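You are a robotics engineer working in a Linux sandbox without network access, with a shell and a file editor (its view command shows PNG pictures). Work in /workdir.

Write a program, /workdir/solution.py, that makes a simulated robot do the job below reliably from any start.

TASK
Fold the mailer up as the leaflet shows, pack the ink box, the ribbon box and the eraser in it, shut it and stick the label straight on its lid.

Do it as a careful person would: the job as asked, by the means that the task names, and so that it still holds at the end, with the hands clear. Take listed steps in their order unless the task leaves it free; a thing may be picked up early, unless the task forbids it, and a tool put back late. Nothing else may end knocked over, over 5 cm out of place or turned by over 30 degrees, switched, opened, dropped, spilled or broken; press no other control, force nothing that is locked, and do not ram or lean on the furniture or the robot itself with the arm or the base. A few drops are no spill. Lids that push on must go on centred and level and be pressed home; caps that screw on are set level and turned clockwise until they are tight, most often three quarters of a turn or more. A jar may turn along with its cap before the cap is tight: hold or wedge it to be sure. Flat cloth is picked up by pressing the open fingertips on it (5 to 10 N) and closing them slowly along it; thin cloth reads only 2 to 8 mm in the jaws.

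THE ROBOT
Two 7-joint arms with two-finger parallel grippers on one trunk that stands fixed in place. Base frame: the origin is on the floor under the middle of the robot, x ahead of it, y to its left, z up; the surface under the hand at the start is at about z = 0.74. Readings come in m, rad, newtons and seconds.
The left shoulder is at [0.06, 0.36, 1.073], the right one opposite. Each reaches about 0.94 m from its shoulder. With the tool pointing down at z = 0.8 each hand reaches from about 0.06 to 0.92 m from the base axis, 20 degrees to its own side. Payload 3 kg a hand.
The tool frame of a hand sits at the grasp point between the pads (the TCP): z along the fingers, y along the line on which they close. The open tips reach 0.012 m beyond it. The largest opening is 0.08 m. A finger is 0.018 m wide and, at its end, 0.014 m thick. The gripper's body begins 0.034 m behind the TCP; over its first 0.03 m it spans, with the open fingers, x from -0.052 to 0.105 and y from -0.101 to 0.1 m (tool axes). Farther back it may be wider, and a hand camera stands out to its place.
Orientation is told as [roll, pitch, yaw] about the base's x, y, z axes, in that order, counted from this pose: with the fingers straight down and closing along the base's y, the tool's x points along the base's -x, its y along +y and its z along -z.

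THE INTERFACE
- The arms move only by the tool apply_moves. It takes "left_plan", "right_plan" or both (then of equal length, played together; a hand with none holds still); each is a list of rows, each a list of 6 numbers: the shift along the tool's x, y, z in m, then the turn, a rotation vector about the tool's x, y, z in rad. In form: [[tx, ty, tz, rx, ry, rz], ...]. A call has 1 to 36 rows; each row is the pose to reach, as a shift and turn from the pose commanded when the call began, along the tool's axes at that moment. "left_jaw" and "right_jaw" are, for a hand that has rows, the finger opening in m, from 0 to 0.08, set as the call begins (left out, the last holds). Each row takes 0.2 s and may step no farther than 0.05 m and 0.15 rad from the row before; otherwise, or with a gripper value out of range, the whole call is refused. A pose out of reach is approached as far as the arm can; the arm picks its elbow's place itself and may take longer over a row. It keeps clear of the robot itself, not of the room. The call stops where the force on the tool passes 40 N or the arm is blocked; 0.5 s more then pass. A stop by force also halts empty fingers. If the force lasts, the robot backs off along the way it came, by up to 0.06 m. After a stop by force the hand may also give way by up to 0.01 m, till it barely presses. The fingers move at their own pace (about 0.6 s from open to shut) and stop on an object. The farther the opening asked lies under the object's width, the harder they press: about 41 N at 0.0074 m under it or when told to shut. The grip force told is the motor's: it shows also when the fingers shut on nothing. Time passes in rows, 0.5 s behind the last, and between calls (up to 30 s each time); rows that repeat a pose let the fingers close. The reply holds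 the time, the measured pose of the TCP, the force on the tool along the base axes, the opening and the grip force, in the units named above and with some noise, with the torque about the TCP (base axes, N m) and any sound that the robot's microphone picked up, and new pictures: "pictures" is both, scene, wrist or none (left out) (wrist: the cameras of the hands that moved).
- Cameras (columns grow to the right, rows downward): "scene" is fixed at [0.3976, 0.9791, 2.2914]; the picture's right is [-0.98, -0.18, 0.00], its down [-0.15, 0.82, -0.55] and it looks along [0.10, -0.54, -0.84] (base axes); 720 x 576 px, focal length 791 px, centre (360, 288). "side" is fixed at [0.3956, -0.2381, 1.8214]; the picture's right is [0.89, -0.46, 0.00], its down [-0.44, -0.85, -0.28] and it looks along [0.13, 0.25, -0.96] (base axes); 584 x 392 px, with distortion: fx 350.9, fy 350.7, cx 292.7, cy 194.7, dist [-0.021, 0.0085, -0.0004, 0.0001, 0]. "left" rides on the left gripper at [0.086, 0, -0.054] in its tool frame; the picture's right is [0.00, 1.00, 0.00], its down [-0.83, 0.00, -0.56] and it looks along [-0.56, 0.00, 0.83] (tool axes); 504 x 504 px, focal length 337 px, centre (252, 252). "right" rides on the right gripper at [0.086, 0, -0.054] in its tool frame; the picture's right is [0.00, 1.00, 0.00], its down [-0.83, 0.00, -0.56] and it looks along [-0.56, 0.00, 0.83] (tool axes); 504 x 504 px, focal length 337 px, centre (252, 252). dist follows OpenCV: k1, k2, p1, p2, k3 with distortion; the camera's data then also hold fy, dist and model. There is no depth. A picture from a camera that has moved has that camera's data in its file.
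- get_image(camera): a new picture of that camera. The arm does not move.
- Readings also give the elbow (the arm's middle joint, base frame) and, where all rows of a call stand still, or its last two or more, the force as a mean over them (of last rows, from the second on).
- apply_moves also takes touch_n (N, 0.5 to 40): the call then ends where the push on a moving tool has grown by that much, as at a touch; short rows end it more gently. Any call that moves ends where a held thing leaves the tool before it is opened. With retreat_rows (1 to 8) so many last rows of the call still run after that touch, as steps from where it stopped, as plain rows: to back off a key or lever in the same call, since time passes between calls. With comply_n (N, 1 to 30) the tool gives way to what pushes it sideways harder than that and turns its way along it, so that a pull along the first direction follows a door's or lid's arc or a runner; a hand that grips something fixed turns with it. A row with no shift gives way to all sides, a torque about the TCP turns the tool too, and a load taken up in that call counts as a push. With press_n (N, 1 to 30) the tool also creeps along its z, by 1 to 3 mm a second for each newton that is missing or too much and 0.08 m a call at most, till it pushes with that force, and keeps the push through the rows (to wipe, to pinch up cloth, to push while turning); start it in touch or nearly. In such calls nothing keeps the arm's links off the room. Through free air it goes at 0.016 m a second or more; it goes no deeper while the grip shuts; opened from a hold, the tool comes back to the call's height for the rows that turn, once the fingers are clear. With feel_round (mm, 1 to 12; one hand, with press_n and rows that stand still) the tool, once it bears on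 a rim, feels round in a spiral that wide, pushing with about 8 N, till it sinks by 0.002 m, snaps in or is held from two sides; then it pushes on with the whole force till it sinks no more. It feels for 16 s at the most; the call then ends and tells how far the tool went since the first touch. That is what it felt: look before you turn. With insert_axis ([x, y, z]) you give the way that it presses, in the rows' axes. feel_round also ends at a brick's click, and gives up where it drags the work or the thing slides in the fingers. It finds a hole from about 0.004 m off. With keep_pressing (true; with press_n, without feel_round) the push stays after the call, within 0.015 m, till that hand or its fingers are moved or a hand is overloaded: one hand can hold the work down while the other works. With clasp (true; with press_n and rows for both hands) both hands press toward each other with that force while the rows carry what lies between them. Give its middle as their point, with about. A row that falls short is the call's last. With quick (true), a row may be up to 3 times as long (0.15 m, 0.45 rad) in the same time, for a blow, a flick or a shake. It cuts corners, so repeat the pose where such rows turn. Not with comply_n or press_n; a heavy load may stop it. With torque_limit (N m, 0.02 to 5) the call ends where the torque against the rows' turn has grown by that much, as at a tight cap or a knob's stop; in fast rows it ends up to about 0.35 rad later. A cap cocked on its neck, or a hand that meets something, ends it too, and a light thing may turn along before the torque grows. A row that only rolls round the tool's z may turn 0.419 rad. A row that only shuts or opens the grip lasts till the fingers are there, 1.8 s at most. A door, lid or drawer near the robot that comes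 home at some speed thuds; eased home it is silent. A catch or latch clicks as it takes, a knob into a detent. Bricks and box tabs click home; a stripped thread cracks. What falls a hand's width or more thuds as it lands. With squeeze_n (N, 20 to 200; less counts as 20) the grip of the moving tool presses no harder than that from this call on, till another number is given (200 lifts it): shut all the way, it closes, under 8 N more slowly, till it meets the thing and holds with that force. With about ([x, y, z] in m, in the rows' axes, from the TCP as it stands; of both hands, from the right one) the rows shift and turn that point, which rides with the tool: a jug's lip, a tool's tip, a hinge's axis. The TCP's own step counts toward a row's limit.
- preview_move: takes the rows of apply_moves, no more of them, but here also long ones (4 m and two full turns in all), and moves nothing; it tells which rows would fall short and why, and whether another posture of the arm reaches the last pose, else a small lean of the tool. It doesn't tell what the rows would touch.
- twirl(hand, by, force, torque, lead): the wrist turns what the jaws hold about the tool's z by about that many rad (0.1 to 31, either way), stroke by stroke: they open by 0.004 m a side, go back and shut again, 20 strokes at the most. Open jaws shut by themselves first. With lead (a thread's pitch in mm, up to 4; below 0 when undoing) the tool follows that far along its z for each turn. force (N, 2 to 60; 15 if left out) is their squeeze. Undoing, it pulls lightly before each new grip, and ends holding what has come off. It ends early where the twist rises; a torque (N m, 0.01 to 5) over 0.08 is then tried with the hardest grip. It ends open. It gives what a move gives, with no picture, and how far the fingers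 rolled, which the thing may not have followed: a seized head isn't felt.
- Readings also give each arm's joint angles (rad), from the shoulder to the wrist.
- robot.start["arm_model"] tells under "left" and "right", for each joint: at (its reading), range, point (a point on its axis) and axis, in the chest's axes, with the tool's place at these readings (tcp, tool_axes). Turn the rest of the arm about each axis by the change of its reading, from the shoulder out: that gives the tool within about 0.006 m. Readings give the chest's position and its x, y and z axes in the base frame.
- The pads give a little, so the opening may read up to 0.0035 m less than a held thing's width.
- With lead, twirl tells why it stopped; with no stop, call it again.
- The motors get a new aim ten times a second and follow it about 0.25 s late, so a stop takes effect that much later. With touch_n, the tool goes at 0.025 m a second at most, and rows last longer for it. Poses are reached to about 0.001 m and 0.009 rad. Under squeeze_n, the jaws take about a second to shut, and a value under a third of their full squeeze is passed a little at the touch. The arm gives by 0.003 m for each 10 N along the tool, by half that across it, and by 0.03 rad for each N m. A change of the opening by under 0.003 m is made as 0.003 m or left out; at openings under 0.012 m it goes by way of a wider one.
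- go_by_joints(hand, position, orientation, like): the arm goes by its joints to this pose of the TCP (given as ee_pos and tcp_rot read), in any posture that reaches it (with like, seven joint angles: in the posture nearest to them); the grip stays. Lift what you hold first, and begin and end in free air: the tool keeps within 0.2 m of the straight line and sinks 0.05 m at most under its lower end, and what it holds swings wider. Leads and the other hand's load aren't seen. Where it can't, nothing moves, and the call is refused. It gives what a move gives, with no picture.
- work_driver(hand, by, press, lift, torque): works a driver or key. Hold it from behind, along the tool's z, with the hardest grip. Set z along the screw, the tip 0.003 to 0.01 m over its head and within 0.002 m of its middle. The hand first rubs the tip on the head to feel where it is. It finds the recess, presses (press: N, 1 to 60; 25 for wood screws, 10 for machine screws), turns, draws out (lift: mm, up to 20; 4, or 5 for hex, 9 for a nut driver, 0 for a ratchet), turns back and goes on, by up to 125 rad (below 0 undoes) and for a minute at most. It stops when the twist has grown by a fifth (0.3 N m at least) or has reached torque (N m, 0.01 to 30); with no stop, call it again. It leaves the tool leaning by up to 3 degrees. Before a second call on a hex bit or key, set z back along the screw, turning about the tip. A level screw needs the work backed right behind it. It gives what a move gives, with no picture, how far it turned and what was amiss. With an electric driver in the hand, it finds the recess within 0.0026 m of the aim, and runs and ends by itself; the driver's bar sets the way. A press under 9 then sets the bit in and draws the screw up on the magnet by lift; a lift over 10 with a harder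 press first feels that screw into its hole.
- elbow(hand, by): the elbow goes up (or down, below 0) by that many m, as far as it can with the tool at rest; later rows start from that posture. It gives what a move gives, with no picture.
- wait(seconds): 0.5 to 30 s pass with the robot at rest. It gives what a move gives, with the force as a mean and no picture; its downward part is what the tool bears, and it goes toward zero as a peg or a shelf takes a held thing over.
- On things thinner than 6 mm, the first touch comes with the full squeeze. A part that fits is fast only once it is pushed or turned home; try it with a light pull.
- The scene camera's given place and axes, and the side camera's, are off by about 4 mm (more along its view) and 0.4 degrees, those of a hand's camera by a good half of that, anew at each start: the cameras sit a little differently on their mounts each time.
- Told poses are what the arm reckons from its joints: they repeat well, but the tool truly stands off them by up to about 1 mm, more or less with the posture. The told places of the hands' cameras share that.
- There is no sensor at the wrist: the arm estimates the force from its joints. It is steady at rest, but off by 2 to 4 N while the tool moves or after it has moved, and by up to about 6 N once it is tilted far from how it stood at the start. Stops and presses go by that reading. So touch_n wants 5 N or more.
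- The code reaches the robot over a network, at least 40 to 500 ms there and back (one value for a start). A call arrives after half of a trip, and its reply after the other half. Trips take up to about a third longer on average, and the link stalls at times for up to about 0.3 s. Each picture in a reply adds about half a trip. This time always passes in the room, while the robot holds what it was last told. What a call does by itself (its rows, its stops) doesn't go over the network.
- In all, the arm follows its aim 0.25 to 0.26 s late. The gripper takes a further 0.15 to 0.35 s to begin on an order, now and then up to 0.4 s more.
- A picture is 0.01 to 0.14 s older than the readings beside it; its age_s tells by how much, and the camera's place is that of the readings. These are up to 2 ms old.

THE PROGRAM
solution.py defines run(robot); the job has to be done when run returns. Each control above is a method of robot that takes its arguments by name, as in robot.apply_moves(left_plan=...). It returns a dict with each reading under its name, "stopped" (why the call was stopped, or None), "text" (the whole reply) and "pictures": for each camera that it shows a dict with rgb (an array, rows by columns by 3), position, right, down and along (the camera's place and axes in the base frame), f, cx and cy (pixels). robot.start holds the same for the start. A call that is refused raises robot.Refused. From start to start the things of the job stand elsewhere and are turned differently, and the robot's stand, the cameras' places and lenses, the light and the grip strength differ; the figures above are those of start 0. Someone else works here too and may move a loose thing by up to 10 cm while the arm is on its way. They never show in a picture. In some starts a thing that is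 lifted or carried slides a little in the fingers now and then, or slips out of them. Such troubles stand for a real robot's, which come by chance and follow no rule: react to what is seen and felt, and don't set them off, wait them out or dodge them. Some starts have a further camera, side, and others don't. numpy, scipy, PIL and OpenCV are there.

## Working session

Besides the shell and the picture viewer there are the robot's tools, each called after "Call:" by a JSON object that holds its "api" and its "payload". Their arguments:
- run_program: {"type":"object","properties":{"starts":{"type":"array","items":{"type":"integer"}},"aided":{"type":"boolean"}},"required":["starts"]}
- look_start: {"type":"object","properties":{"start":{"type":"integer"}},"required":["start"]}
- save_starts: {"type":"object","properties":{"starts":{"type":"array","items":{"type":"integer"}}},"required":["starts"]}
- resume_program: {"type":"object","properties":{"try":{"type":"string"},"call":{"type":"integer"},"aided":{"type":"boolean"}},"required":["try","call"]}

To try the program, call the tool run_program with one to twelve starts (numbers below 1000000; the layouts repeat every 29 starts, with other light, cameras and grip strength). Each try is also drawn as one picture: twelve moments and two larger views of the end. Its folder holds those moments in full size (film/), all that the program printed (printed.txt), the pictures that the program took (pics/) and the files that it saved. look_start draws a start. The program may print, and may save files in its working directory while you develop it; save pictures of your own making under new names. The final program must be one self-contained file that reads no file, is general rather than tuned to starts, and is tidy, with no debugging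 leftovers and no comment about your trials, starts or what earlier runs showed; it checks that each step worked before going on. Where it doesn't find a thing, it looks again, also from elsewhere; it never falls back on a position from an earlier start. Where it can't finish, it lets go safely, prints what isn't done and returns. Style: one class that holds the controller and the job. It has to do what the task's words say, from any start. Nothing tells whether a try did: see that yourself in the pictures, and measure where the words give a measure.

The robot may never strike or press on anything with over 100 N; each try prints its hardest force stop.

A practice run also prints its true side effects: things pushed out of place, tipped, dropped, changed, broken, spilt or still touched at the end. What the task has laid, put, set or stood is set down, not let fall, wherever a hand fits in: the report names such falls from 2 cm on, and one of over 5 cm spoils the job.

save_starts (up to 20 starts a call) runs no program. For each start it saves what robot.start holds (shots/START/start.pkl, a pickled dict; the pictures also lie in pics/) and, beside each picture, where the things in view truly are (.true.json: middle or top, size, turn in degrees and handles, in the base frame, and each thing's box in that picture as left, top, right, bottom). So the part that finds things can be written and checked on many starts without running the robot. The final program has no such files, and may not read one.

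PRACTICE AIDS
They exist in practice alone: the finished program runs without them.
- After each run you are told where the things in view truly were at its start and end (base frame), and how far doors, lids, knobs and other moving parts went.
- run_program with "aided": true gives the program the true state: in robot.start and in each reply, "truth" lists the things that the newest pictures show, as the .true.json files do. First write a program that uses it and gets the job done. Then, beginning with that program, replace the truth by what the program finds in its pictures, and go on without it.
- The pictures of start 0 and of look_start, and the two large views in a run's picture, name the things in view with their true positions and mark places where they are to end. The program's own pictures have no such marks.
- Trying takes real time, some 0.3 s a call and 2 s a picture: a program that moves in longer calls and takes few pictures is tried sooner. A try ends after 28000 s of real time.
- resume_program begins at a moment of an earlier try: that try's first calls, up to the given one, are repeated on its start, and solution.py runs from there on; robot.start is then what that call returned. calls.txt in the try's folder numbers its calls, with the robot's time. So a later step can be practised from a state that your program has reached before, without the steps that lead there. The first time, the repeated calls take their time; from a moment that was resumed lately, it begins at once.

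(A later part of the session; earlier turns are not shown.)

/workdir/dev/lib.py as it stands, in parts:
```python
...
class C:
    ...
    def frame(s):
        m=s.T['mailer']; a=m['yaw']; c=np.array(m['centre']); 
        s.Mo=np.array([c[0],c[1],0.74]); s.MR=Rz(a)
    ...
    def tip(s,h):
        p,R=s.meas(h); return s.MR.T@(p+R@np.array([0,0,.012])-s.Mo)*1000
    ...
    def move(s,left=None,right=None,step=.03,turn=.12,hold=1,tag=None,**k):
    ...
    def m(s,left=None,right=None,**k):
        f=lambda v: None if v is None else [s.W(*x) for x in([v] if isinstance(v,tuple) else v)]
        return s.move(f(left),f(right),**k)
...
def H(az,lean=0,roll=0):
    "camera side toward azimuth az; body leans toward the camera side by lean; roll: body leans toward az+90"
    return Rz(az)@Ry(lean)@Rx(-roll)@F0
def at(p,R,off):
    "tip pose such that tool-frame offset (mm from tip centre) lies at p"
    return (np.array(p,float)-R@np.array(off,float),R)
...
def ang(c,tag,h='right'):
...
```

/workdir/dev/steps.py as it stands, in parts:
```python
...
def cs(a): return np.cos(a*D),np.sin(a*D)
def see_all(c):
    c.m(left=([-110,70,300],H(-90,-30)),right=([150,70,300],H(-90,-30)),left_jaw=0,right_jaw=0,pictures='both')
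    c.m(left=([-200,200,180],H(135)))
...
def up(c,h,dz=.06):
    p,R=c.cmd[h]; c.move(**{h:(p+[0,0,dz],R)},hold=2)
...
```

Call:
{"api": "run_program", "payload": {"starts": [16], "aided": true}}

```text
start 16: the program ran to its end; ended at 126 s after 66 calls; force stops 1, the hardest at 40 N; side effects: mo box is still touched; picture: runs/026_start16/film.png
truly, at the start (base frame, m): mailer middle [0.454, -0.014, 0.741], turned -85.0 degrees; ink box middle [0.584, 0.256, 0.749], turned -146.0 degrees; mailer inside top [0.458, -0.014, 0.743], turned -85.0 degrees; ribbon box middle [0.611, 0.391, 0.748], turned 67.0 degrees; eraser middle [0.57, -0.343, 0.748], turned -16.0 degrees; label middle [0.652, -0.262, 0.799], turned -79.0 degrees; label feeder middle [0.689, -0.254, 0.775], turned -79.0 degrees; mailer right lid wing middle [0.621, -0.103, 0.741], turned to 0.0 degrees (shut 90.0, open 0.0); mailer right back ear middle [0.542, -0.12, 0.741], turned to 0.0 degrees (shut 90.0, open 0.0); mailer right inner wall middle [0.469, -0.198, 0.741], turned to -0.0 degrees (shut 90.0, open 0.0); mailer left lid wing middle [0.604, 0.101, 0.741], turned to 0.0 degrees (shut 90.0, open 0.0); mailer right wall top middle [0.467, -0.168, 0.741], turned to -0.0 degrees (shut 90.0, open 0.0); leaflet middle [0.882, -0.057, 0.873], turned -95.0 degrees; mailer left back ear middle [0.523, 0.104, 0.741], turned to 0.0 degrees (shut 90.0, open 0.0); mailer right outer wall middle [0.464, -0.136, 0.741], turned to -0.0 degrees (shut 90.0, open 0.0); mailer left inner wall middle [0.439, 0.17, 0.741], turned to -0.0 degrees (shut 90.0, open 0.0)
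truly, at the end (base frame, m): mailer middle [0.457, -0.015, 0.741], turned -85.0 degrees; ink box middle [0.584, 0.256, 0.749], turned -146.0 degrees; mailer inside top [0.461, -0.015, 0.743], turned -85.0 degrees; ribbon box middle [0.611, 0.391, 0.748], turned 67.0 degrees; eraser middle [0.57, -0.343, 0.748], turned -16.0 degrees; label middle [0.652, -0.262, 0.799], turned -79.0 degrees; mailer back wall middle [0.537, -0.007, 0.742], turned to 0.0 degrees (shut 90.0, open 0.0); mailer right front ear middle [0.389, -0.134, 0.742], turned to 0.0 degrees (shut 90.0, open 0.0); mailer front wall middle [0.377, -0.023, 0.743], turned to 2.1 degrees (shut 90.0, open 0.0); mailer left outer wall middle [0.445, 0.107, 0.742], turned to 0.0 degrees (shut 90.0, open 0.0); mailer left back ear middle [0.524, 0.104, 0.742], turned to 0.1 degrees (shut 90.0, open 0.0); mailer lid middle [0.615, 0.0, 0.742], turned to -0.0 degrees (shut 90.0, open 0.0); mailer right outer wall middle [0.469, -0.136, 0.742], turned to 0.0 degrees (shut 90.0, open 0.0); mailer left front ear middle [0.368, 0.089, 0.742], turned to 0.0 degrees (shut 90.0, open 0.0); mailer right back ear middle [0.546, -0.119, 0.742], turned to 0.0 degrees (shut 90.0, open 0.0); mailer left wall top middle [0.442, 0.138, 0.742], turned to -0.0 degrees (shut 90.0, open 0.0)
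truly, parts that move: mailer right lid wing turns from 90 (shut) to 0 (open) degrees: 0 at the start, 0 to 0 on the way, 0 at the end; mailer right back ear turns from 90 (shut) to 0 (open) degrees: 0 at the start, 0 to 0 on the way, 0 at the end; mailer right inner wall turns from 90 (shut) to 0 (open) degrees: -0 at the start, -0 to -0 on the way, -0 at the end; mailer left lid wing turns from 90 (shut) to 0 (open) degrees: 0 at the start, 0 to 0 on the way, 0 at the end; mailer right wall top turns from 90 (shut) to 0 (open) degrees: -0 at the start, -0 to -0 on the way, -0 at the end; mailer left back ear turns from 90 (shut) to 0 (open) degrees: 0 at the start, 0 to 0.1 on the way, 0.1 at the end; mailer right outer wall turns from 90 (shut) to 0 (open) degrees: -0 at the start, -0 to -0 on the way, 0 at the end; mailer left inner wall turns from 90 (shut) to 0 (open) degrees: -0 at the start, -0 to -0 on the way, -0 at the end
side z1.2 f4.4 u56.1 r54.0: 1(1) 1(-1) 1(1) off 1
side z1.2 f8.3 u55.2 r52.5: 7(-6) -0(-1) -0(-1) off -0
sideIn z0.9 f4.0 u54.8 r53.4: 6(-4) 0(-0) 0(0) off 0
sideIn z0.9 f6.7 u54.7 r51.7: 7(-7) 12(-9) -0(-1) off -0
back z0.9 f4.9 u53.7 r52.0: 7(-4) 14(-6) 18(-7) off 2
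[66] !! [  61 -121    1] [ 1  2 -1] M(1,3,1 y-85 t0) F=2 STOP in row 3 (right hand): the force on the tool passed its limit at 40 N (the readings are from
```

```bash
cd /workdir
cat > solution.py <<'E'
import sys; sys.path.insert(0,'/workdir/dev')
from steps import *
def run(robot):
    c=C(robot); c.frame(); see_all(c)
    c.m(right=([150,-140,90],H(-90,10)))
    h='right'; RL=H(90,20)
    c.m(left=[([-20,200,100],H(90,0)),([-40,100,100],H(90,15)),([-55,18,20],RL)],left_jaw=.08)
    def A(): return c.now['mailer front wall']['now']
    for name,R,off,jaw in(('pad',H(0,0,-2.5),[0,40,0],.08),('pad5',H(0,0,-5),[0,40,0],.08),('back',H(0),[0,-16,0],.004),('backIn',H(0,0,5),[0,-16,0],.004),('backOut',H(0,0,-3),[0,-16,0],.004)):
        off=np.array(off); x=78 if 'pad' in name else 62
        P=lambda u,z: at([x,-51.5-u,z],R,off)
        for n in(4,8):
            c.m(left=([-55 if 'pad' in name else -15,18,11],RL),right=[P(70,30),P(63,5)],right_jaw=jaw)
            c.m(right=P(63,-3),touch_n=5,step=.0015,hold=0); z=(c.tip(h)+R@off)[2]
            c.hold('left',24)
            c.m(right=[P(59,z)],hold=3,step=.002)
            f=c.feel(h,[0,1,0],n,k=3,first=3)
            u=-51.5-(c.tip(h)+R@off)[1]; r=-51.5-(c.MR.T@(c.cmd[h][0]+c.cmd[h][1]@[0,0,.012]-c.Mo)*1000+R@off)[1]
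            o=f'{name} z{z:.1f} f{f:.1f} u{u:.1f} r{r:.1f}:'
            for AA in((0,3,6,9),(12,15,18),(21,24),(28,32,36)):
                c.m(right=[P(r*cs(a)[0],z+r*cs(a)[1]) for a in AA],hold=0); o+=f' {A():.0f}({c.F(h)[1]:.0f},{c.F(h)[2]:.0f})'
                if A()>19: break
            c.m(right=[P(62,z+r*cs(AA[-1])[1])]*2,step=.003); o+=f' off {A():.0f}'
            print(o); up(c,'left',.02); c.frame()
E
```

```text
(no output)
```

Call:
{"api": "run_program", "payload": {"starts": [16], "aided": true}}

```text
start 16: the program ran to its end; ended at 241 s after 148 calls; force stops 0; side effects: none; picture: runs/027_start16/film.png
truly, at the start (base frame, m): mailer middle [0.454, -0.014, 0.741], turned -85.0 degrees; ink box middle [0.584, 0.256, 0.749], turned -146.0 degrees; mailer inside top [0.458, -0.014, 0.743], turned -85.0 degrees; ribbon box middle [0.611, 0.391, 0.748], turned 67.0 degrees; eraser middle [0.57, -0.343, 0.748], turned -16.0 degrees; label middle [0.652, -0.262, 0.799], turned -79.0 degrees; label feeder middle [0.689, -0.254, 0.775], turned -79.0 degrees; mailer right lid wing middle [0.621, -0.103, 0.741], turned to 0.0 degrees (shut 90.0, open 0.0); mailer right back ear middle [0.542, -0.12, 0.741], turned to 0.0 degrees (shut 90.0, open 0.0); mailer right inner wall middle [0.469, -0.198, 0.741], turned to -0.0 degrees (shut 90.0, open 0.0); mailer left lid wing middle [0.604, 0.101, 0.741], turned to 0.0 degrees (shut 90.0, open 0.0); mailer right wall top middle [0.467, -0.168, 0.741], turned to -0.0 degrees (shut 90.0, open 0.0); leaflet middle [0.882, -0.057, 0.873], turned -95.0 degrees; mailer left back ear middle [0.523, 0.104, 0.741], turned to 0.0 degrees (shut 90.0, open 0.0); mailer right outer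 wall middle [0.464, -0.136, 0.741], turned to -0.0 degrees (shut 90.0, open 0.0); mailer left inner wall middle [0.439, 0.17, 0.741], turned to -0.0 degrees (shut 90.0, open 0.0)
truly, at the end (base frame, m): mailer middle [0.461, -0.014, 0.742], turned -83.0 degrees; ink box middle [0.584, 0.256, 0.749], turned -146.0 degrees; mailer inside top [0.465, -0.014, 0.743], turned -83.0 degrees; ribbon box middle [0.611, 0.391, 0.748], turned 67.0 degrees; eraser middle [0.57, -0.343, 0.748], turned -16.0 degrees; label middle [0.652, -0.262, 0.799], turned -79.0 degrees; mailer back wall middle [0.541, -0.004, 0.742], turned to 0.0 degrees (shut 90.0, open 0.0); mailer right front ear middle [0.399, -0.136, 0.746], turned to -0.0 degrees (shut 90.0, open 0.0); mailer front wall middle [0.383, -0.025, 0.747], turned to 10.5 degrees (shut 90.0, open 0.0); mailer left outer wall middle [0.446, 0.107, 0.742], turned to 0.2 degrees (shut 90.0, open 0.0); mailer left back ear middle [0.525, 0.107, 0.742], turned to 0.1 degrees (shut 90.0, open 0.0); mailer left front ear middle [0.369, 0.087, 0.746], turned to 0.0 degrees (shut 90.0, open 0.0); mailer right outer wall middle [0.477, -0.135, 0.742], turned to 0.1 degrees (shut 90.0, open 0.0); mailer left wall top middle [0.441, 0.138, 0.742], turned to 0.0 degrees (shut 90.0, open 0.0); mailer lid middle [0.619, 0.006, 0.742], turned to -0.0 degrees (shut 90.0, open 0.0); mailer right back ear middle [0.554, -0.116, 0.742], turned to 0.0 degrees (shut 90.0, open 0.0)
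truly, parts that move: mailer right lid wing turns from 90 (shut) to 0 (open) degrees: 0 at the start, 0 to 0 on the way, 0 at the end; mailer right back ear turns from 90 (shut) to 0 (open) degrees: 0 at the start, 0 to 0 on the way, 0 at the end; mailer right inner wall turns from 90 (shut) to 0 (open) degrees: -0 at the start, -0 to -0 on the way, -0 at the end; mailer left lid wing turns from 90 (shut) to 0 (open) degrees: 0 at the start, 0 to 0 on the way, 0 at the end; mailer right wall top turns from 90 (shut) to 0 (open) degrees: -0 at the start, -0 to -0 on the way, -0 at the end; mailer left back ear turns from 90 (shut) to 0 (open) degrees: 0 at the start, 0 to 0.1 on the way, 0.1 at the end; mailer right outer wall turns from 90 (shut) to 0 (open) degrees: -0 at the start, -0 to 0.1 on the way, 0.1 at the end; mailer left inner wall turns from 90 (shut) to 0 (open) degrees: -0 at the start, -0 to -0 on the way, -0 at the end
pad z1.2 f4.2 u55.9 r54.0: 1(-1,-0) 1(0,-0) 1(-0,-1) 1(1,-3) off 1
pad z1.5 f7.2 u55.5 r53.3: 0(-1,-1) 0(-1,-0) 0(-0,-1) 0(-0,-1) off 0
pad5 z2.2 f4.5 u54.8 r54.0: 1(1,-1) 1(-0,-1) 1(-0,-0) 1(-0,1) off 1
pad5 z2.1 f7.4 u54.5 r52.3: 1(-1,1) 1(-0,-0) 1(-0,0) 1(0,-0) off 1
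back z0.8 f4.0 u55.9 r54.0: 7(-2,-3) 14(-3,-3) 0(-1,-1) 0(-1,-1) off 0
back z0.9 f6.4 u53.4 r50.2: 6(-6,-3) 14(-7,-4) 19(-8,-4) 29(-9,-0) off 9
backIn z1.0 f3.4 u56.7 r56.0: 16(-2,-0) 18(-2,-1) 23(-3,-2) off 10
backIn z0.9 f7.2 u55.3 r53.3: 17(-3,-2) 25(-2,-3) off 10
backOut z2.4 f4.2 u54.2 r53.2: 18(-2,-2) 22(-3,-3) off 10
backOut z2.4 f7.7 u51.1 r47.1: 17(-7,1) 25(-6,-1) off 10
```

```bash
cd /workdir
cat > dev/steps.py <<'E'
from lib import *
import model
def cs(a): return np.cos(a*D),np.sin(a*D)
def see_all(c):
    c.m(left=([-110,70,300],H(-90,-30)),right=([150,70,300],H(-90,-30)),left_jaw=0,right_jaw=0,pictures='both')
    c.m(left=([-200,200,180],H(135)))
def press(c,h,p,R,n=20,via=[],jaw=.08):
    c.m(**{h:via+[([p[0],p[1],60],R),([p[0],p[1],p[2]+7],R)],h+'_jaw':jaw}); c.hold(h,n)
def up(c,h,dz=.06):
    p,R=c.cmd[h]; c.move(**{h:(p+[0,0,dz],R)},hold=2)
def cmdtip(c,h): return c.MR.T@(c.cmd[h][0]+c.cmd[h][1]@[0,0,.012]-c.Mo)*1000
def poser(hinge,az,R,off):
    o=np.array([*cs(az),0]); hp=np.array([*hinge,0.])
    return lambda u,z,R=R: at(hp+o*u+[0,0,z],R,off)
def bite(c,h,hinge,az,L,R,off,holder,n=8):
    "fingertip on the table against the edge; returns z and commanded radius"
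    P=poser(hinge,az,R,off); o=np.array([*cs(az),0]); hp=np.array([*hinge,0.]); off=np.array(off)
    c.m(**{h:[P(L+8,30),P(L+7,5)]})
    c.m(**{h:P(L+7,-3)},touch_n=5,step=.0015,hold=0); z=(c.tip(h)+R@off)[2]
    holder()
    c.m(**{h:P(L+3,z)},hold=3,step=.002)
    f=c.feel(h,-o,n,k=3,first=3); u=(c.tip(h)+R@off-hp)@o; r=(cmdtip(c,h)+R@off-hp)@o
    ang(c,f'bite z{z:.1f} u{u:.1f} r{r:.1f}',h)
    return P,z,u,r
def front(c):
    h='right'; RL=H(90,20); x=55
    c.m(right=([150,-140,90],H(0)),right_jaw=.004)
    c.m(left=[([-20,200,100],H(90,0)),([-20,100,100],H(90,15)),([-15,18,12],RL)],left_jaw=.08)
    P,z,u,r=bite(c,h,(x,-51.5),-90,56,H(0),[0,-16,0],lambda:c.hold('left',24))
    c.m(right=[P(r*cs(a)[0],z+r*cs(a)[1]) for a in range(4,37,4)],hold=0); ang(c,'36')
    c.m(right=[P(56,z+r*cs(36)[1]),P(70,z+r*cs(36)[1])],step=.004); ang(c,'off')
    P=poser((x,-51.5),-90,H(-90),[-9,0,0])
    c.m(right=[P(75,30),P(62,z+2)]); 
    c.m(right=[P(54*cs(a)[0],z+max(2,54*cs(a)[1]-9),H(-90,np.interp(a,[25,65],[0,15]))) for a in range(10,66,5)],step=.006); ang(c,'65')
    cor=lambda a,rho: P(rho*cs(a)[0]+1.5*cs(a)[1],1.5+rho*cs(a)[1]-1.5*cs(a)[0],H(-90,20))
    c.m(right=[cor(a,np.interp(a,[70,100,170],[46,38,22])) for a in range(72,165,7)],step=.01,hold=2); ang(c,'front')
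    c.hold('right',20); ang(c,'held')
    up(c,'left',.1)
def back(c):
    h='left'; x=-10; R=H(180); off=[0,-16,0]
    c.m(left=[([-60,200,100],H(135)),([x,285,60],R)],left_jaw=.004)
    up(c,'right',.012)
    P,z,u,r=bite(c,h,(x,51.5),90,206.5,R,off,lambda:c.hold('right',20),6)
    for A in((1,2,3,4,6),(8,10,12,14),(17,20,23),(26,29,32,35)):
        c.m(left=[P((r-a/20)*cs(a)[0],z+(r-a/20)*cs(a)[1]) for a in A],hold=0); ang(c,A[-1],h)
    c.m(left=[P(215,z+r*cs(35)[1]),P(220,60)],step=.02); ang(c,'off',h)
    c.m(left=[P(215,20)]+[P(203*cs(a)[0],max(6,203*cs(a)[1]-14)) for a in range(10,71,5)]); ang(c,'70',h)
    c.m(left=[P(203*cs(a)[0]+5,203*cs(a)[1]-14) for a in range(70,24,-5)]); ang(c,'off',h)
    up(c,'right',.08)
    press(c,'right',[178,0,3],H(0,12),24,via=[([178,-80,100],H(-45,10)),([178,0,100],H(0,12))],jaw=.07)
    c.m(left=[P(203*cs(a)[0],203*cs(a)[1]-14) for a in range(25,81,5)]); ang(c,'80',h)
    cor=lambda a,rho=188: P(rho*cs(a)[0]+1.5*cs(a)[1],1.5+rho*cs(a)[1]-1.5*cs(a)[0])
    for A in((85,92,100,110),(120,130,140),(148,155)):
        c.m(left=[cor(a) for a in A]); ang(c,A[-1],h)
    c.m(left=[cor(a) for a in range(150,59,-10)]+[P(120,230)]); ang(c,'rel',h)
E
cat > solution.py <<'E'
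import sys; sys.path.insert(0,'/workdir/dev')
from steps import *
def run(robot):
    c=C(robot); c.frame(); see_all(c)
    front(c); back(c)
E
```

```text
(no output)
```

Call:
{"api": "run_program", "payload": {"starts": [16], "aided": true}}

```text
start 16: the program ran to its end; ended at 18 s after 6 calls; force stops 1, the hardest at 40 N; side effects: none; picture: runs/028_start16/film.png
truly, at the start (base frame, m): mailer middle [0.454, -0.014, 0.741], turned -85.0 degrees; ink box middle [0.584, 0.256, 0.749], turned -146.0 degrees; mailer inside top [0.458, -0.014, 0.743], turned -85.0 degrees; ribbon box middle [0.611, 0.391, 0.748], turned 67.0 degrees; eraser middle [0.57, -0.343, 0.748], turned -16.0 degrees; label middle [0.652, -0.262, 0.799], turned -79.0 degrees; label feeder middle [0.689, -0.254, 0.775], turned -79.0 degrees; mailer right lid wing middle [0.621, -0.103, 0.741], turned to 0.0 degrees (shut 90.0, open 0.0); mailer right back ear middle [0.542, -0.12, 0.741], turned to 0.0 degrees (shut 90.0, open 0.0); mailer right inner wall middle [0.469, -0.198, 0.741], turned to -0.0 degrees (shut 90.0, open 0.0); mailer left lid wing middle [0.604, 0.101, 0.741], turned to 0.0 degrees (shut 90.0, open 0.0); mailer right wall top middle [0.467, -0.168, 0.741], turned to -0.0 degrees (shut 90.0, open 0.0); leaflet middle [0.882, -0.057, 0.873], turned -95.0 degrees; mailer left back ear middle [0.523, 0.104, 0.741], turned to 0.0 degrees (shut 90.0, open 0.0); mailer right outer wall middle [0.464, -0.136, 0.741], turned to -0.0 degrees (shut 90.0, open 0.0); mailer left inner wall middle [0.439, 0.17, 0.741], turned to -0.0 degrees (shut 90.0, open 0.0)
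truly, at the end (base frame, m): mailer middle [0.454, -0.014, 0.741], turned -85.0 degrees; ink box middle [0.584, 0.256, 0.749], turned -146.0 degrees; mailer inside top [0.458, -0.014, 0.743], turned -85.0 degrees; ribbon box middle [0.611, 0.391, 0.748], turned 67.0 degrees; eraser middle [0.57, -0.343, 0.748], turned -16.0 degrees; label middle [0.652, -0.262, 0.799], turned -79.0 degrees; mailer back wall middle [0.534, -0.008, 0.741], turned to -0.0 degrees (shut 90.0, open 0.0); mailer front wall middle [0.375, -0.021, 0.741], turned to 0.0 degrees (shut 90.0, open 0.0); mailer right front ear middle [0.385, -0.133, 0.741], turned to -0.0 degrees (shut 90.0, open 0.0); mailer left outer wall middle [0.444, 0.107, 0.741], turned to -0.0 degrees (shut 90.0, open 0.0); mailer left back ear middle [0.523, 0.104, 0.741], turned to 0.0 degrees (shut 90.0, open 0.0); mailer lid middle [0.612, -0.001, 0.741], turned to -0.0 degrees (shut 90.0, open 0.0); mailer left front ear middle [0.367, 0.091, 0.741], turned to -0.0 degrees (shut 90.0, open 0.0); mailer right outer wall middle [0.464, -0.136, 0.741], turned to -0.0 degrees (shut 90.0, open 0.0); mailer left wall top middle [0.441, 0.139, 0.741], turned to -0.0 degrees (shut 90.0, open 0.0); mailer right back ear middle [0.542, -0.12, 0.741], turned to 0.0 degrees (shut 90.0, open 0.0)
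truly, parts that move: mailer right lid wing turns from 90 (shut) to 0 (open) degrees: 0 at the start, 0 to 0 on the way, 0 at the end; mailer right back ear turns from 90 (shut) to 0 (open) degrees: 0 at the start, 0 to 0 on the way, 0 at the end; mailer right inner wall turns from 90 (shut) to 0 (open) degrees: -0 at the start, -0 to -0 on the way, -0 at the end; mailer left lid wing turns from 90 (shut) to 0 (open) degrees: 0 at the start, 0 to 0 on the way, 0 at the end; mailer right wall top turns from 90 (shut) to 0 (open) degrees: -0 at the start, -0 to -0 on the way, -0 at the end; mailer left back ear turns from 90 (shut) to 0 (open) degrees: 0 at the start, 0 to 0 on the way, 0 at the end; mailer right outer wall turns from 90 (shut) to 0 (open) degrees: -0 at the start, -0 to -0 on the way, -0 at the end; mailer left inner wall turns from 90 (shut) to 0 (open) degrees: -0 at the start, -0 to -0 on the way, -0 at the end
[6] !! [  54 -131    1] [ 0 -2 -1] M(0,0,1 y-85 t0)  STOP in row 6 (right hand): the force on the tool passed its limit at 40 N (the readings are from
```

```bash
cd /workdir; cat solution.py; echo ------; cat dev/lib.py; echo ------; cat dev/steps.py
```

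```text
import sys; sys.path.insert(0,'/workdir/dev')
from steps import *
def run(robot):
    c=C(robot); c.frame(); see_all(c)
    front(c); back(c)
------
import numpy as np, os, sys, time, json, re
from scipy.spatial.transform import Rotation as Rot
R0=np.diag([-1.,1,-1]); D=np.pi/180
def rpy(r,p,y): return Rot.from_euler('xyz',[r,p,y]).as_matrix()@R0
def Rx(a): return Rot.from_rotvec([a*D,0,0]).as_matrix()
def Ry(a): return Rot.from_rotvec([0,a*D,0]).as_matrix()
def Rz(a): return Rot.from_rotvec([0,0,a*D]).as_matrix()
SH={'mailer front wall':'F','mailer back wall':'B','mailer lid':'lid','mailer tuck flap':'tuck'}
for s_,n_ in(('left','L'),('right','R')):
    for a_,b_ in(('front ear','fe'),('back ear','be'),('outer wall','o'),('wall top','t'),('inner wall','i'),('lid wing','w')):
        SH[f'mailer {s_} {a_}']=n_+b_
class C:
    def __init__(s,robot):
        s.r=robot; s.last=robot.start; s.cmd={}; s.T={}; s.n=0; s.jaw={}; s.held=set()
        for h in('left','right'): s.sync(h)
        s.upd(robot.start)
    def upd(s,r):
        s.now={t['name']:t for t in r.get('truth',[])}; s.T.update(s.now)
    def meas(s,h): return np.array(s.last[h+'_ee_pos']), rpy(*s.last[h+'_tcp_rot'])
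    def sync(s,h): s.cmd[h]=s.meas(h)
    def frame(s):
        m=s.T['mailer']; a=m['yaw']; c=np.array(m['centre']); 
        s.Mo=np.array([c[0],c[1],0.74]); s.MR=Rz(a)
    def W(s,p,R):
        "mailer frame mm (tip point) -> world TCP"
        Rw=s.MR@R
        return s.Mo+s.MR@(np.array(p,float)/1000)-Rw@np.array([0,0,0.012]),Rw
    def tip(s,h):
        p,R=s.meas(h); return s.MR.T@(p+R@np.array([0,0,.012])-s.Mo)*1000
    def rep(s,tag='',hs=('left','right')):
        o=f"[{s.n}] {tag} t={s.last.get('clock')} "
        for h in hs:
            o+=f"{h[0]}:{np.round(s.tip(h),1).tolist()} F{np.round(s.MR.T@np.array(s.last[h+'_wrist_force']),1).tolist()} o{s.last[h+'_opening']*1000:.1f} "
        if s.last.get('stopped'): o+=' STOP '+str(s.last['stopped'])[8:80]
        for l in s.last['text'].split('\n'):
            if any(w in l for w in('sound','click','heard','short','thud')): o+=' | '+l[:200]
        m=s.now.get('mailer')
        if m: o+=f" M{m['centre']} y{m['yaw']} t{m['tilt']} "
        o+=' '.join(f"{SH[n]}={t['now']:.0f}" for n,t in sorted(s.now.items(),key=lambda x:SH.get(x[0],'')) if n in SH and abs(t['now'])>0.5)
        print(o,flush=True)
    def call(s,**k):
        s.last=s.r.apply_moves(**k); s.n+=1; s.upd(s.last); s.log(k); return s.last
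    def log(s,k):
        o=f"[{s.n}] "+' '.join(f"{a}={v if 'plan' not in a else len(v)}" for a,v in k.items())
        if hasattr(s,'MR'):
            for h in('left','right'): o+=f" {h[0]}:{np.round(s.tip(h),1).tolist()} F{np.round(s.MR.T@np.array(s.last[h+'_wrist_force']),1).tolist()} o{s.last[h+'_opening']*1000:.1f}"
        o+=' | '+' | '.join(l for l in s.last['text'].split('\n') if not re.match(r'(clock|left|right|chest)[_: ]',l) or 'hand' in l)
        open('log.txt','a').write(o+'\n')
        open('q.txt','a').write(json.dumps([s.n,s.last['left_joint angles'],s.last['right_joint angles']],default=list)+'\n')
        for l in s.last['text'].split('\n'):
            if 'leant' in l: print(f'[{s.n}]',l)
    def pic(s,cam):
        r=s.r.get_image(camera=cam); s.n+=1; s.upd(r); return r
    def wait(s,t):
        s.last=s.r.wait(seconds=t); s.n+=1; s.upd(s.last)
    def move(s,left=None,right=None,step=.03,turn=.12,hold=1,tag=None,**k):
        "left/right: list of world poses (p,R), equal length"
        P={h:v for h,v in(('left',left),('right',right)) if v is not None}
        P={h:([v] if isinstance(v,tuple) else v) for h,v in P.items()}
        N=max(len(v) for v in P.values())
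        P={h:[s.cmd[h]]+v+[v[-1]]*(N-len(v)) for h,v in P.items()}
        seq={h:[] for h in P}
        for i in range(N):
            n=1
            for h,v in P.items():
                n=max(n,np.ceil(np.linalg.norm(v[i+1][0]-v[i][0])/step-1e-6),np.ceil(Rot.from_matrix(v[i][1].T@v[i+1][1]).magnitude()/turn-1e-6))
            n=int(n)
            for h,v in P.items():
                rv=Rot.from_matrix(v[i][1].T@v[i+1][1]).as_rotvec()
                for j in range(1,n+1):
                    seq[h].append((v[i][0]+(v[i+1][0]-v[i][0])*j/n, v[i][1]@Rot.from_rotvec(rv*j/n).as_matrix()))
        for h in seq: seq[h]+=[seq[h][-1]]*hold
        for h in('left','right'):
            if h+'_jaw' in k:
                if s.jaw.get(h)==k[h+'_jaw']: del k[h+'_jaw']
                else: s.jaw[h]=k[h+'_jaw']
        L=len(next(iter(seq.values()))); pics=k.pop('pictures',None); i=0
        while i<L:
            j=min(L,i+36)
            for h in seq:
                for q in range(i,j):
                    if Rot.from_matrix(s.cmd[h][1].T@seq[h][q][1]).magnitude()>2.8: j=q;break
            a={}
            for h in seq:
                p0,Ra=s.cmd[h]
                a[h+'_plan']=[[float(x) for x in(*(Ra.T@(p-p0)),*Rot.from_matrix(Ra.T@R).as_rotvec())] for p,R in seq[h][i:j]]
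            if j==L and pics: a['pictures']=pics
            s.call(**a,**k); k.pop('left_jaw',0); k.pop('right_jaw',0)
            if s.last['stopped'] and 'as was asked' not in s.last['stopped']: ang(s,'!!',list(seq)[0]); s.stop()
            if 'out of reach' in s.last['text']:
                print([l for l in s.last['text'].split('\n') if 'out of reach' in l][0][:300]); raise SystemExit
            if s.last['stopped'] or 'press_n' in k or 'comply_n' in k:
                for h in seq:
                    if h not in s.held or s.last['stopped'] and 'as was asked' not in s.last['stopped']: s.sync(h)
            else:
                for h in seq: s.cmd[h]=seq[h][j-1]
            if s.last['stopped']: break
            i=j
        if tag is not None: s.rep(tag,tuple(P))
        return s.last['stopped']
    def m(s,left=None,right=None,**k):
        f=lambda v: None if v is None else [s.W(*x) for x in([v] if isinstance(v,tuple) else v)]
        return s.move(f(left),f(right),**k)
F0=np.diag([1.,-1,-1])
def H(az,lean=0,roll=0):
    "camera side toward azimuth az; body leans toward the camera side by lean; roll: body leans toward az+90"
    return Rz(az)@Ry(lean)@Rx(-roll)@F0
def at(p,R,off):
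    "tip pose such that tool-frame offset (mm from tip centre) lies at p"
    return (np.array(p,float)-R@np.array(off,float),R)
def _hold(s,h,n=12,depth=10,keep=True):
    p,R=s.cmd[h]
    s.move(**{h:(p-[0,0,depth/1000],R)},touch_n=5,step=.002,hold=0)
    ax=[float(v) for v in s.cmd[h][1].T@np.array([0,0,-1.])]
    k={} if abs(ax[2])>.999 else {'insert_axis':ax}
    s.move(**{h:s.cmd[h]},press_n=n,hold=4,keep_pressing=keep,**k)
C.hold=_hold
def _brief(s,tag,h):
    m=s.now.get('mailer'); c=s.MR.T@(np.array(m['centre'])-s.Mo)*1000
    print(tag,np.round(s.tip(h),1),np.round(s.MR.T@np.array(s.last[h+'_wrist_force']),1),'M',np.round(c[:2]),m['yaw'],(s.last['stopped'] or '')[:60])
C.brief=_brief
def ang(c,tag,h='right'):
    m=c.now.get('mailer'); s=''
    if m:
        q=c.MR.T@(np.array(m['centre'])-c.Mo)*1000; s=f"M({q[0]:.0f},{q[1]:.0f},{q[2]:.0f} y{m['yaw']:.0f} t{m['tilt']})"
    snd=[l[:80] for l in c.last['text'].split('\n') if any(w in l for w in('sound','click','heard','short','thud'))]
    for n,t in c.now.items():
        if n=='mailer lid' and 'mailer back wall' not in c.now:
            q=c.MR.T@(np.array(t['pivot'])-np.array(m['centre'] if m else c.Mo))*1000; s+=f" B~{np.degrees(np.arctan2(q[2]+.5,q[1]-51.5)):.0f}"
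    print(f'[{c.n}]',tag,np.round(c.tip(h)).astype(int),np.round(c.MR.T@np.array(c.last[h+'_wrist_force'])).astype(int),s,' '.join(f"{SH[n]}={t['now']:.0f}" for n,t in sorted(c.now.items(),key=lambda x:SH.get(x[0],'')) if n in SH and abs(t['now'])>0.7),short(c.last['stopped']),*snd,flush=True)

def short(t):
    if not t: return ''
    if 'as much as was asked' in t: return 'touch'
    return 'STOP '+t[8:100]


def _F(s,h): return s.MR.T@np.array(s.last.get(h+'_mean force',s.last[h+'_wrist_force']))
C.F=_F
def _feel(s,h,d,n,maxd=12,k=2.,first=0):
    "creep along d (mailer frame) till the force is n; returns the force"
    d=np.array(d,float); f0=s.F(h); gone=0; st=first or max(2,n/k*.6)
    for i in range(10):
        p,R=s.cmd[h]; s.move(**{h:(p+s.MR@d*st/1000,R)},step=.0015,hold=3); gone+=st
        f=-(s.F(h)-f0)@d
        if f>.8*n or gone>maxd: break
        st=(n-f)/k if f>2 else max(2,min(4,n/k))
    return f
C.feel=_feel
def _hold2(s,h,n=20):
    f0=s.F(h); s.feel(h,[0,0,-1],n,25,first=8)
    f=s.MR@(s.F(h)-f0); p,R=s.cmd[h]
    s.move(**{h:(p+np.array([f[0]/5000,f[1]/5000,(f[2]-n)/2000-np.hypot(f[0],f[1])/4000]),R)},step=.003,hold=2)
C.hold=_hold2

def _stop(s): raise SystemExit
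C.stop=_stop
def _prev(s,left,right):
    a={}
    for h,v in(('left',left),('right',right)):
        p0,Ra=s.cmd[h]; a[h+'_plan']=[[float(x) for x in(*(Ra.T@(p-p0)),*Rot.from_matrix(Ra.T@R).as_rotvec())] for p,R in[s.W(*x) for x in v]]
    return s.r.preview_move(**a)['text']
C.prev=_prev
------
from lib import *
import model
def cs(a): return np.cos(a*D),np.sin(a*D)
def see_all(c):
    c.m(left=([-110,70,300],H(-90,-30)),right=([150,70,300],H(-90,-30)),left_jaw=0,right_jaw=0,pictures='both')
    c.m(left=([-200,200,180],H(135)))
def press(c,h,p,R,n=20,via=[],jaw=.08):
    c.m(**{h:via+[([p[0],p[1],60],R),([p[0],p[1],p[2]+7],R)],h+'_jaw':jaw}); c.hold(h,n)
def up(c,h,dz=.06):
    p,R=c.cmd[h]; c.move(**{h:(p+[0,0,dz],R)},hold=2)
def cmdtip(c,h): return c.MR.T@(c.cmd[h][0]+c.cmd[h][1]@[0,0,.012]-c.Mo)*1000
def poser(hinge,az,R,off):
    o=np.array([*cs(az),0]); hp=np.array([*hinge,0.])
    return lambda u,z,R=R: at(hp+o*u+[0,0,z],R,off)
def bite(c,h,hinge,az,L,R,off,holder,n=8):
    "fingertip on the table against the edge; returns z and commanded radius"
    P=poser(hinge,az,R,off); o=np.array([*cs(az),0]); hp=np.array([*hinge,0.]); off=np.array(off)
    c.m(**{h:[P(L+8,30),P(L+7,5)]})
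    c.m(**{h:P(L+7,-3)},touch_n=5,step=.0015,hold=0); z=(c.tip(h)+R@off)[2]
    holder()
    c.m(**{h:P(L+3,z)},hold=3,step=.002)
    f=c.feel(h,-o,n,k=3,first=3); u=(c.tip(h)+R@off-hp)@o; r=(cmdtip(c,h)+R@off-hp)@o
    ang(c,f'bite z{z:.1f} u{u:.1f} r{r:.1f}',h)
    return P,z,u,r
def front(c):
    h='right'; RL=H(90,20); x=55
    c.m(right=([150,-140,90],H(0)),right_jaw=.004)
    c.m(left=[([-20,200,100],H(90,0)),([-20,100,100],H(90,15)),([-15,18,12],RL)],left_jaw=.08)
    P,z,u,r=bite(c,h,(x,-51.5),-90,56,H(0),[0,-16,0],lambda:c.hold('left',24))
    c.m(right=[P(r*cs(a)[0],z+r*cs(a)[1]) for a in range(4,37,4)],hold=0); ang(c,'36')
    c.m(right=[P(56,z+r*cs(36)[1]),P(70,z+r*cs(36)[1])],step=.004); ang(c,'off')
    P=poser((x,-51.5),-90,H(-90),[-9,0,0])
    c.m(right=[P(75,30),P(62,z+2)]); 
    c.m(right=[P(54*cs(a)[0],z+max(2,54*cs(a)[1]-9),H(-90,np.interp(a,[25,65],[0,15]))) for a in range(10,66,5)],step=.006); ang(c,'65')
    cor=lambda a,rho: P(rho*cs(a)[0]+1.5*cs(a)[1],1.5+rho*cs(a)[1]-1.5*cs(a)[0],H(-90,20))
    c.m(right=[cor(a,np.interp(a,[70,100,170],[46,38,22])) for a in range(72,165,7)],step=.01,hold=2); ang(c,'front')
    c.hold('right',20); ang(c,'held')
    up(c,'left',.1)
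def back(c):
    h='left'; x=-10; R=H(180); off=[0,-16,0]
    c.m(left=[([-60,200,100],H(135)),([x,285,60],R)],left_jaw=.004)
    up(c,'right',.012)
    P,z,u,r=bite(c,h,(x,51.5),90,206.5,R,off,lambda:c.hold('right',20),6)
    for A in((1,2,3,4,6),(8,10,12,14),(17,20,23),(26,29,32,35)):
        c.m(left=[P((r-a/20)*cs(a)[0],z+(r-a/20)*cs(a)[1]) for a in A],hold=0); ang(c,A[-1],h)
    c.m(left=[P(215,z+r*cs(35)[1]),P(220,60)],step=.02); ang(c,'off',h)
    c.m(left=[P(215,20)]+[P(203*cs(a)[0],max(6,203*cs(a)[1]-14)) for a in range(10,71,5)]); ang(c,'70',h)
    c.m(left=[P(203*cs(a)[0]+5,203*cs(a)[1]-14) for a in range(70,24,-5)]); ang(c,'off',h)
    up(c,'right',.08)
    press(c,'right',[178,0,3],H(0,12),24,via=[([178,-80,100],H(-45,10)),([178,0,100],H(0,12))],jaw=.07)
    c.m(left=[P(203*cs(a)[0],203*cs(a)[1]-14) for a in range(25,81,5)]); ang(c,'80',h)
    cor=lambda a,rho=188: P(rho*cs(a)[0]+1.5*cs(a)[1],1.5+rho*cs(a)[1]-1.5*cs(a)[0])
    for A in((85,92,100,110),(120,130,140),(148,155)):
        c.m(left=[cor(a) for a in A]); ang(c,A[-1],h)
    c.m(left=[cor(a) for a in range(150,59,-10)]+[P(120,230)]); ang(c,'rel',h)
```

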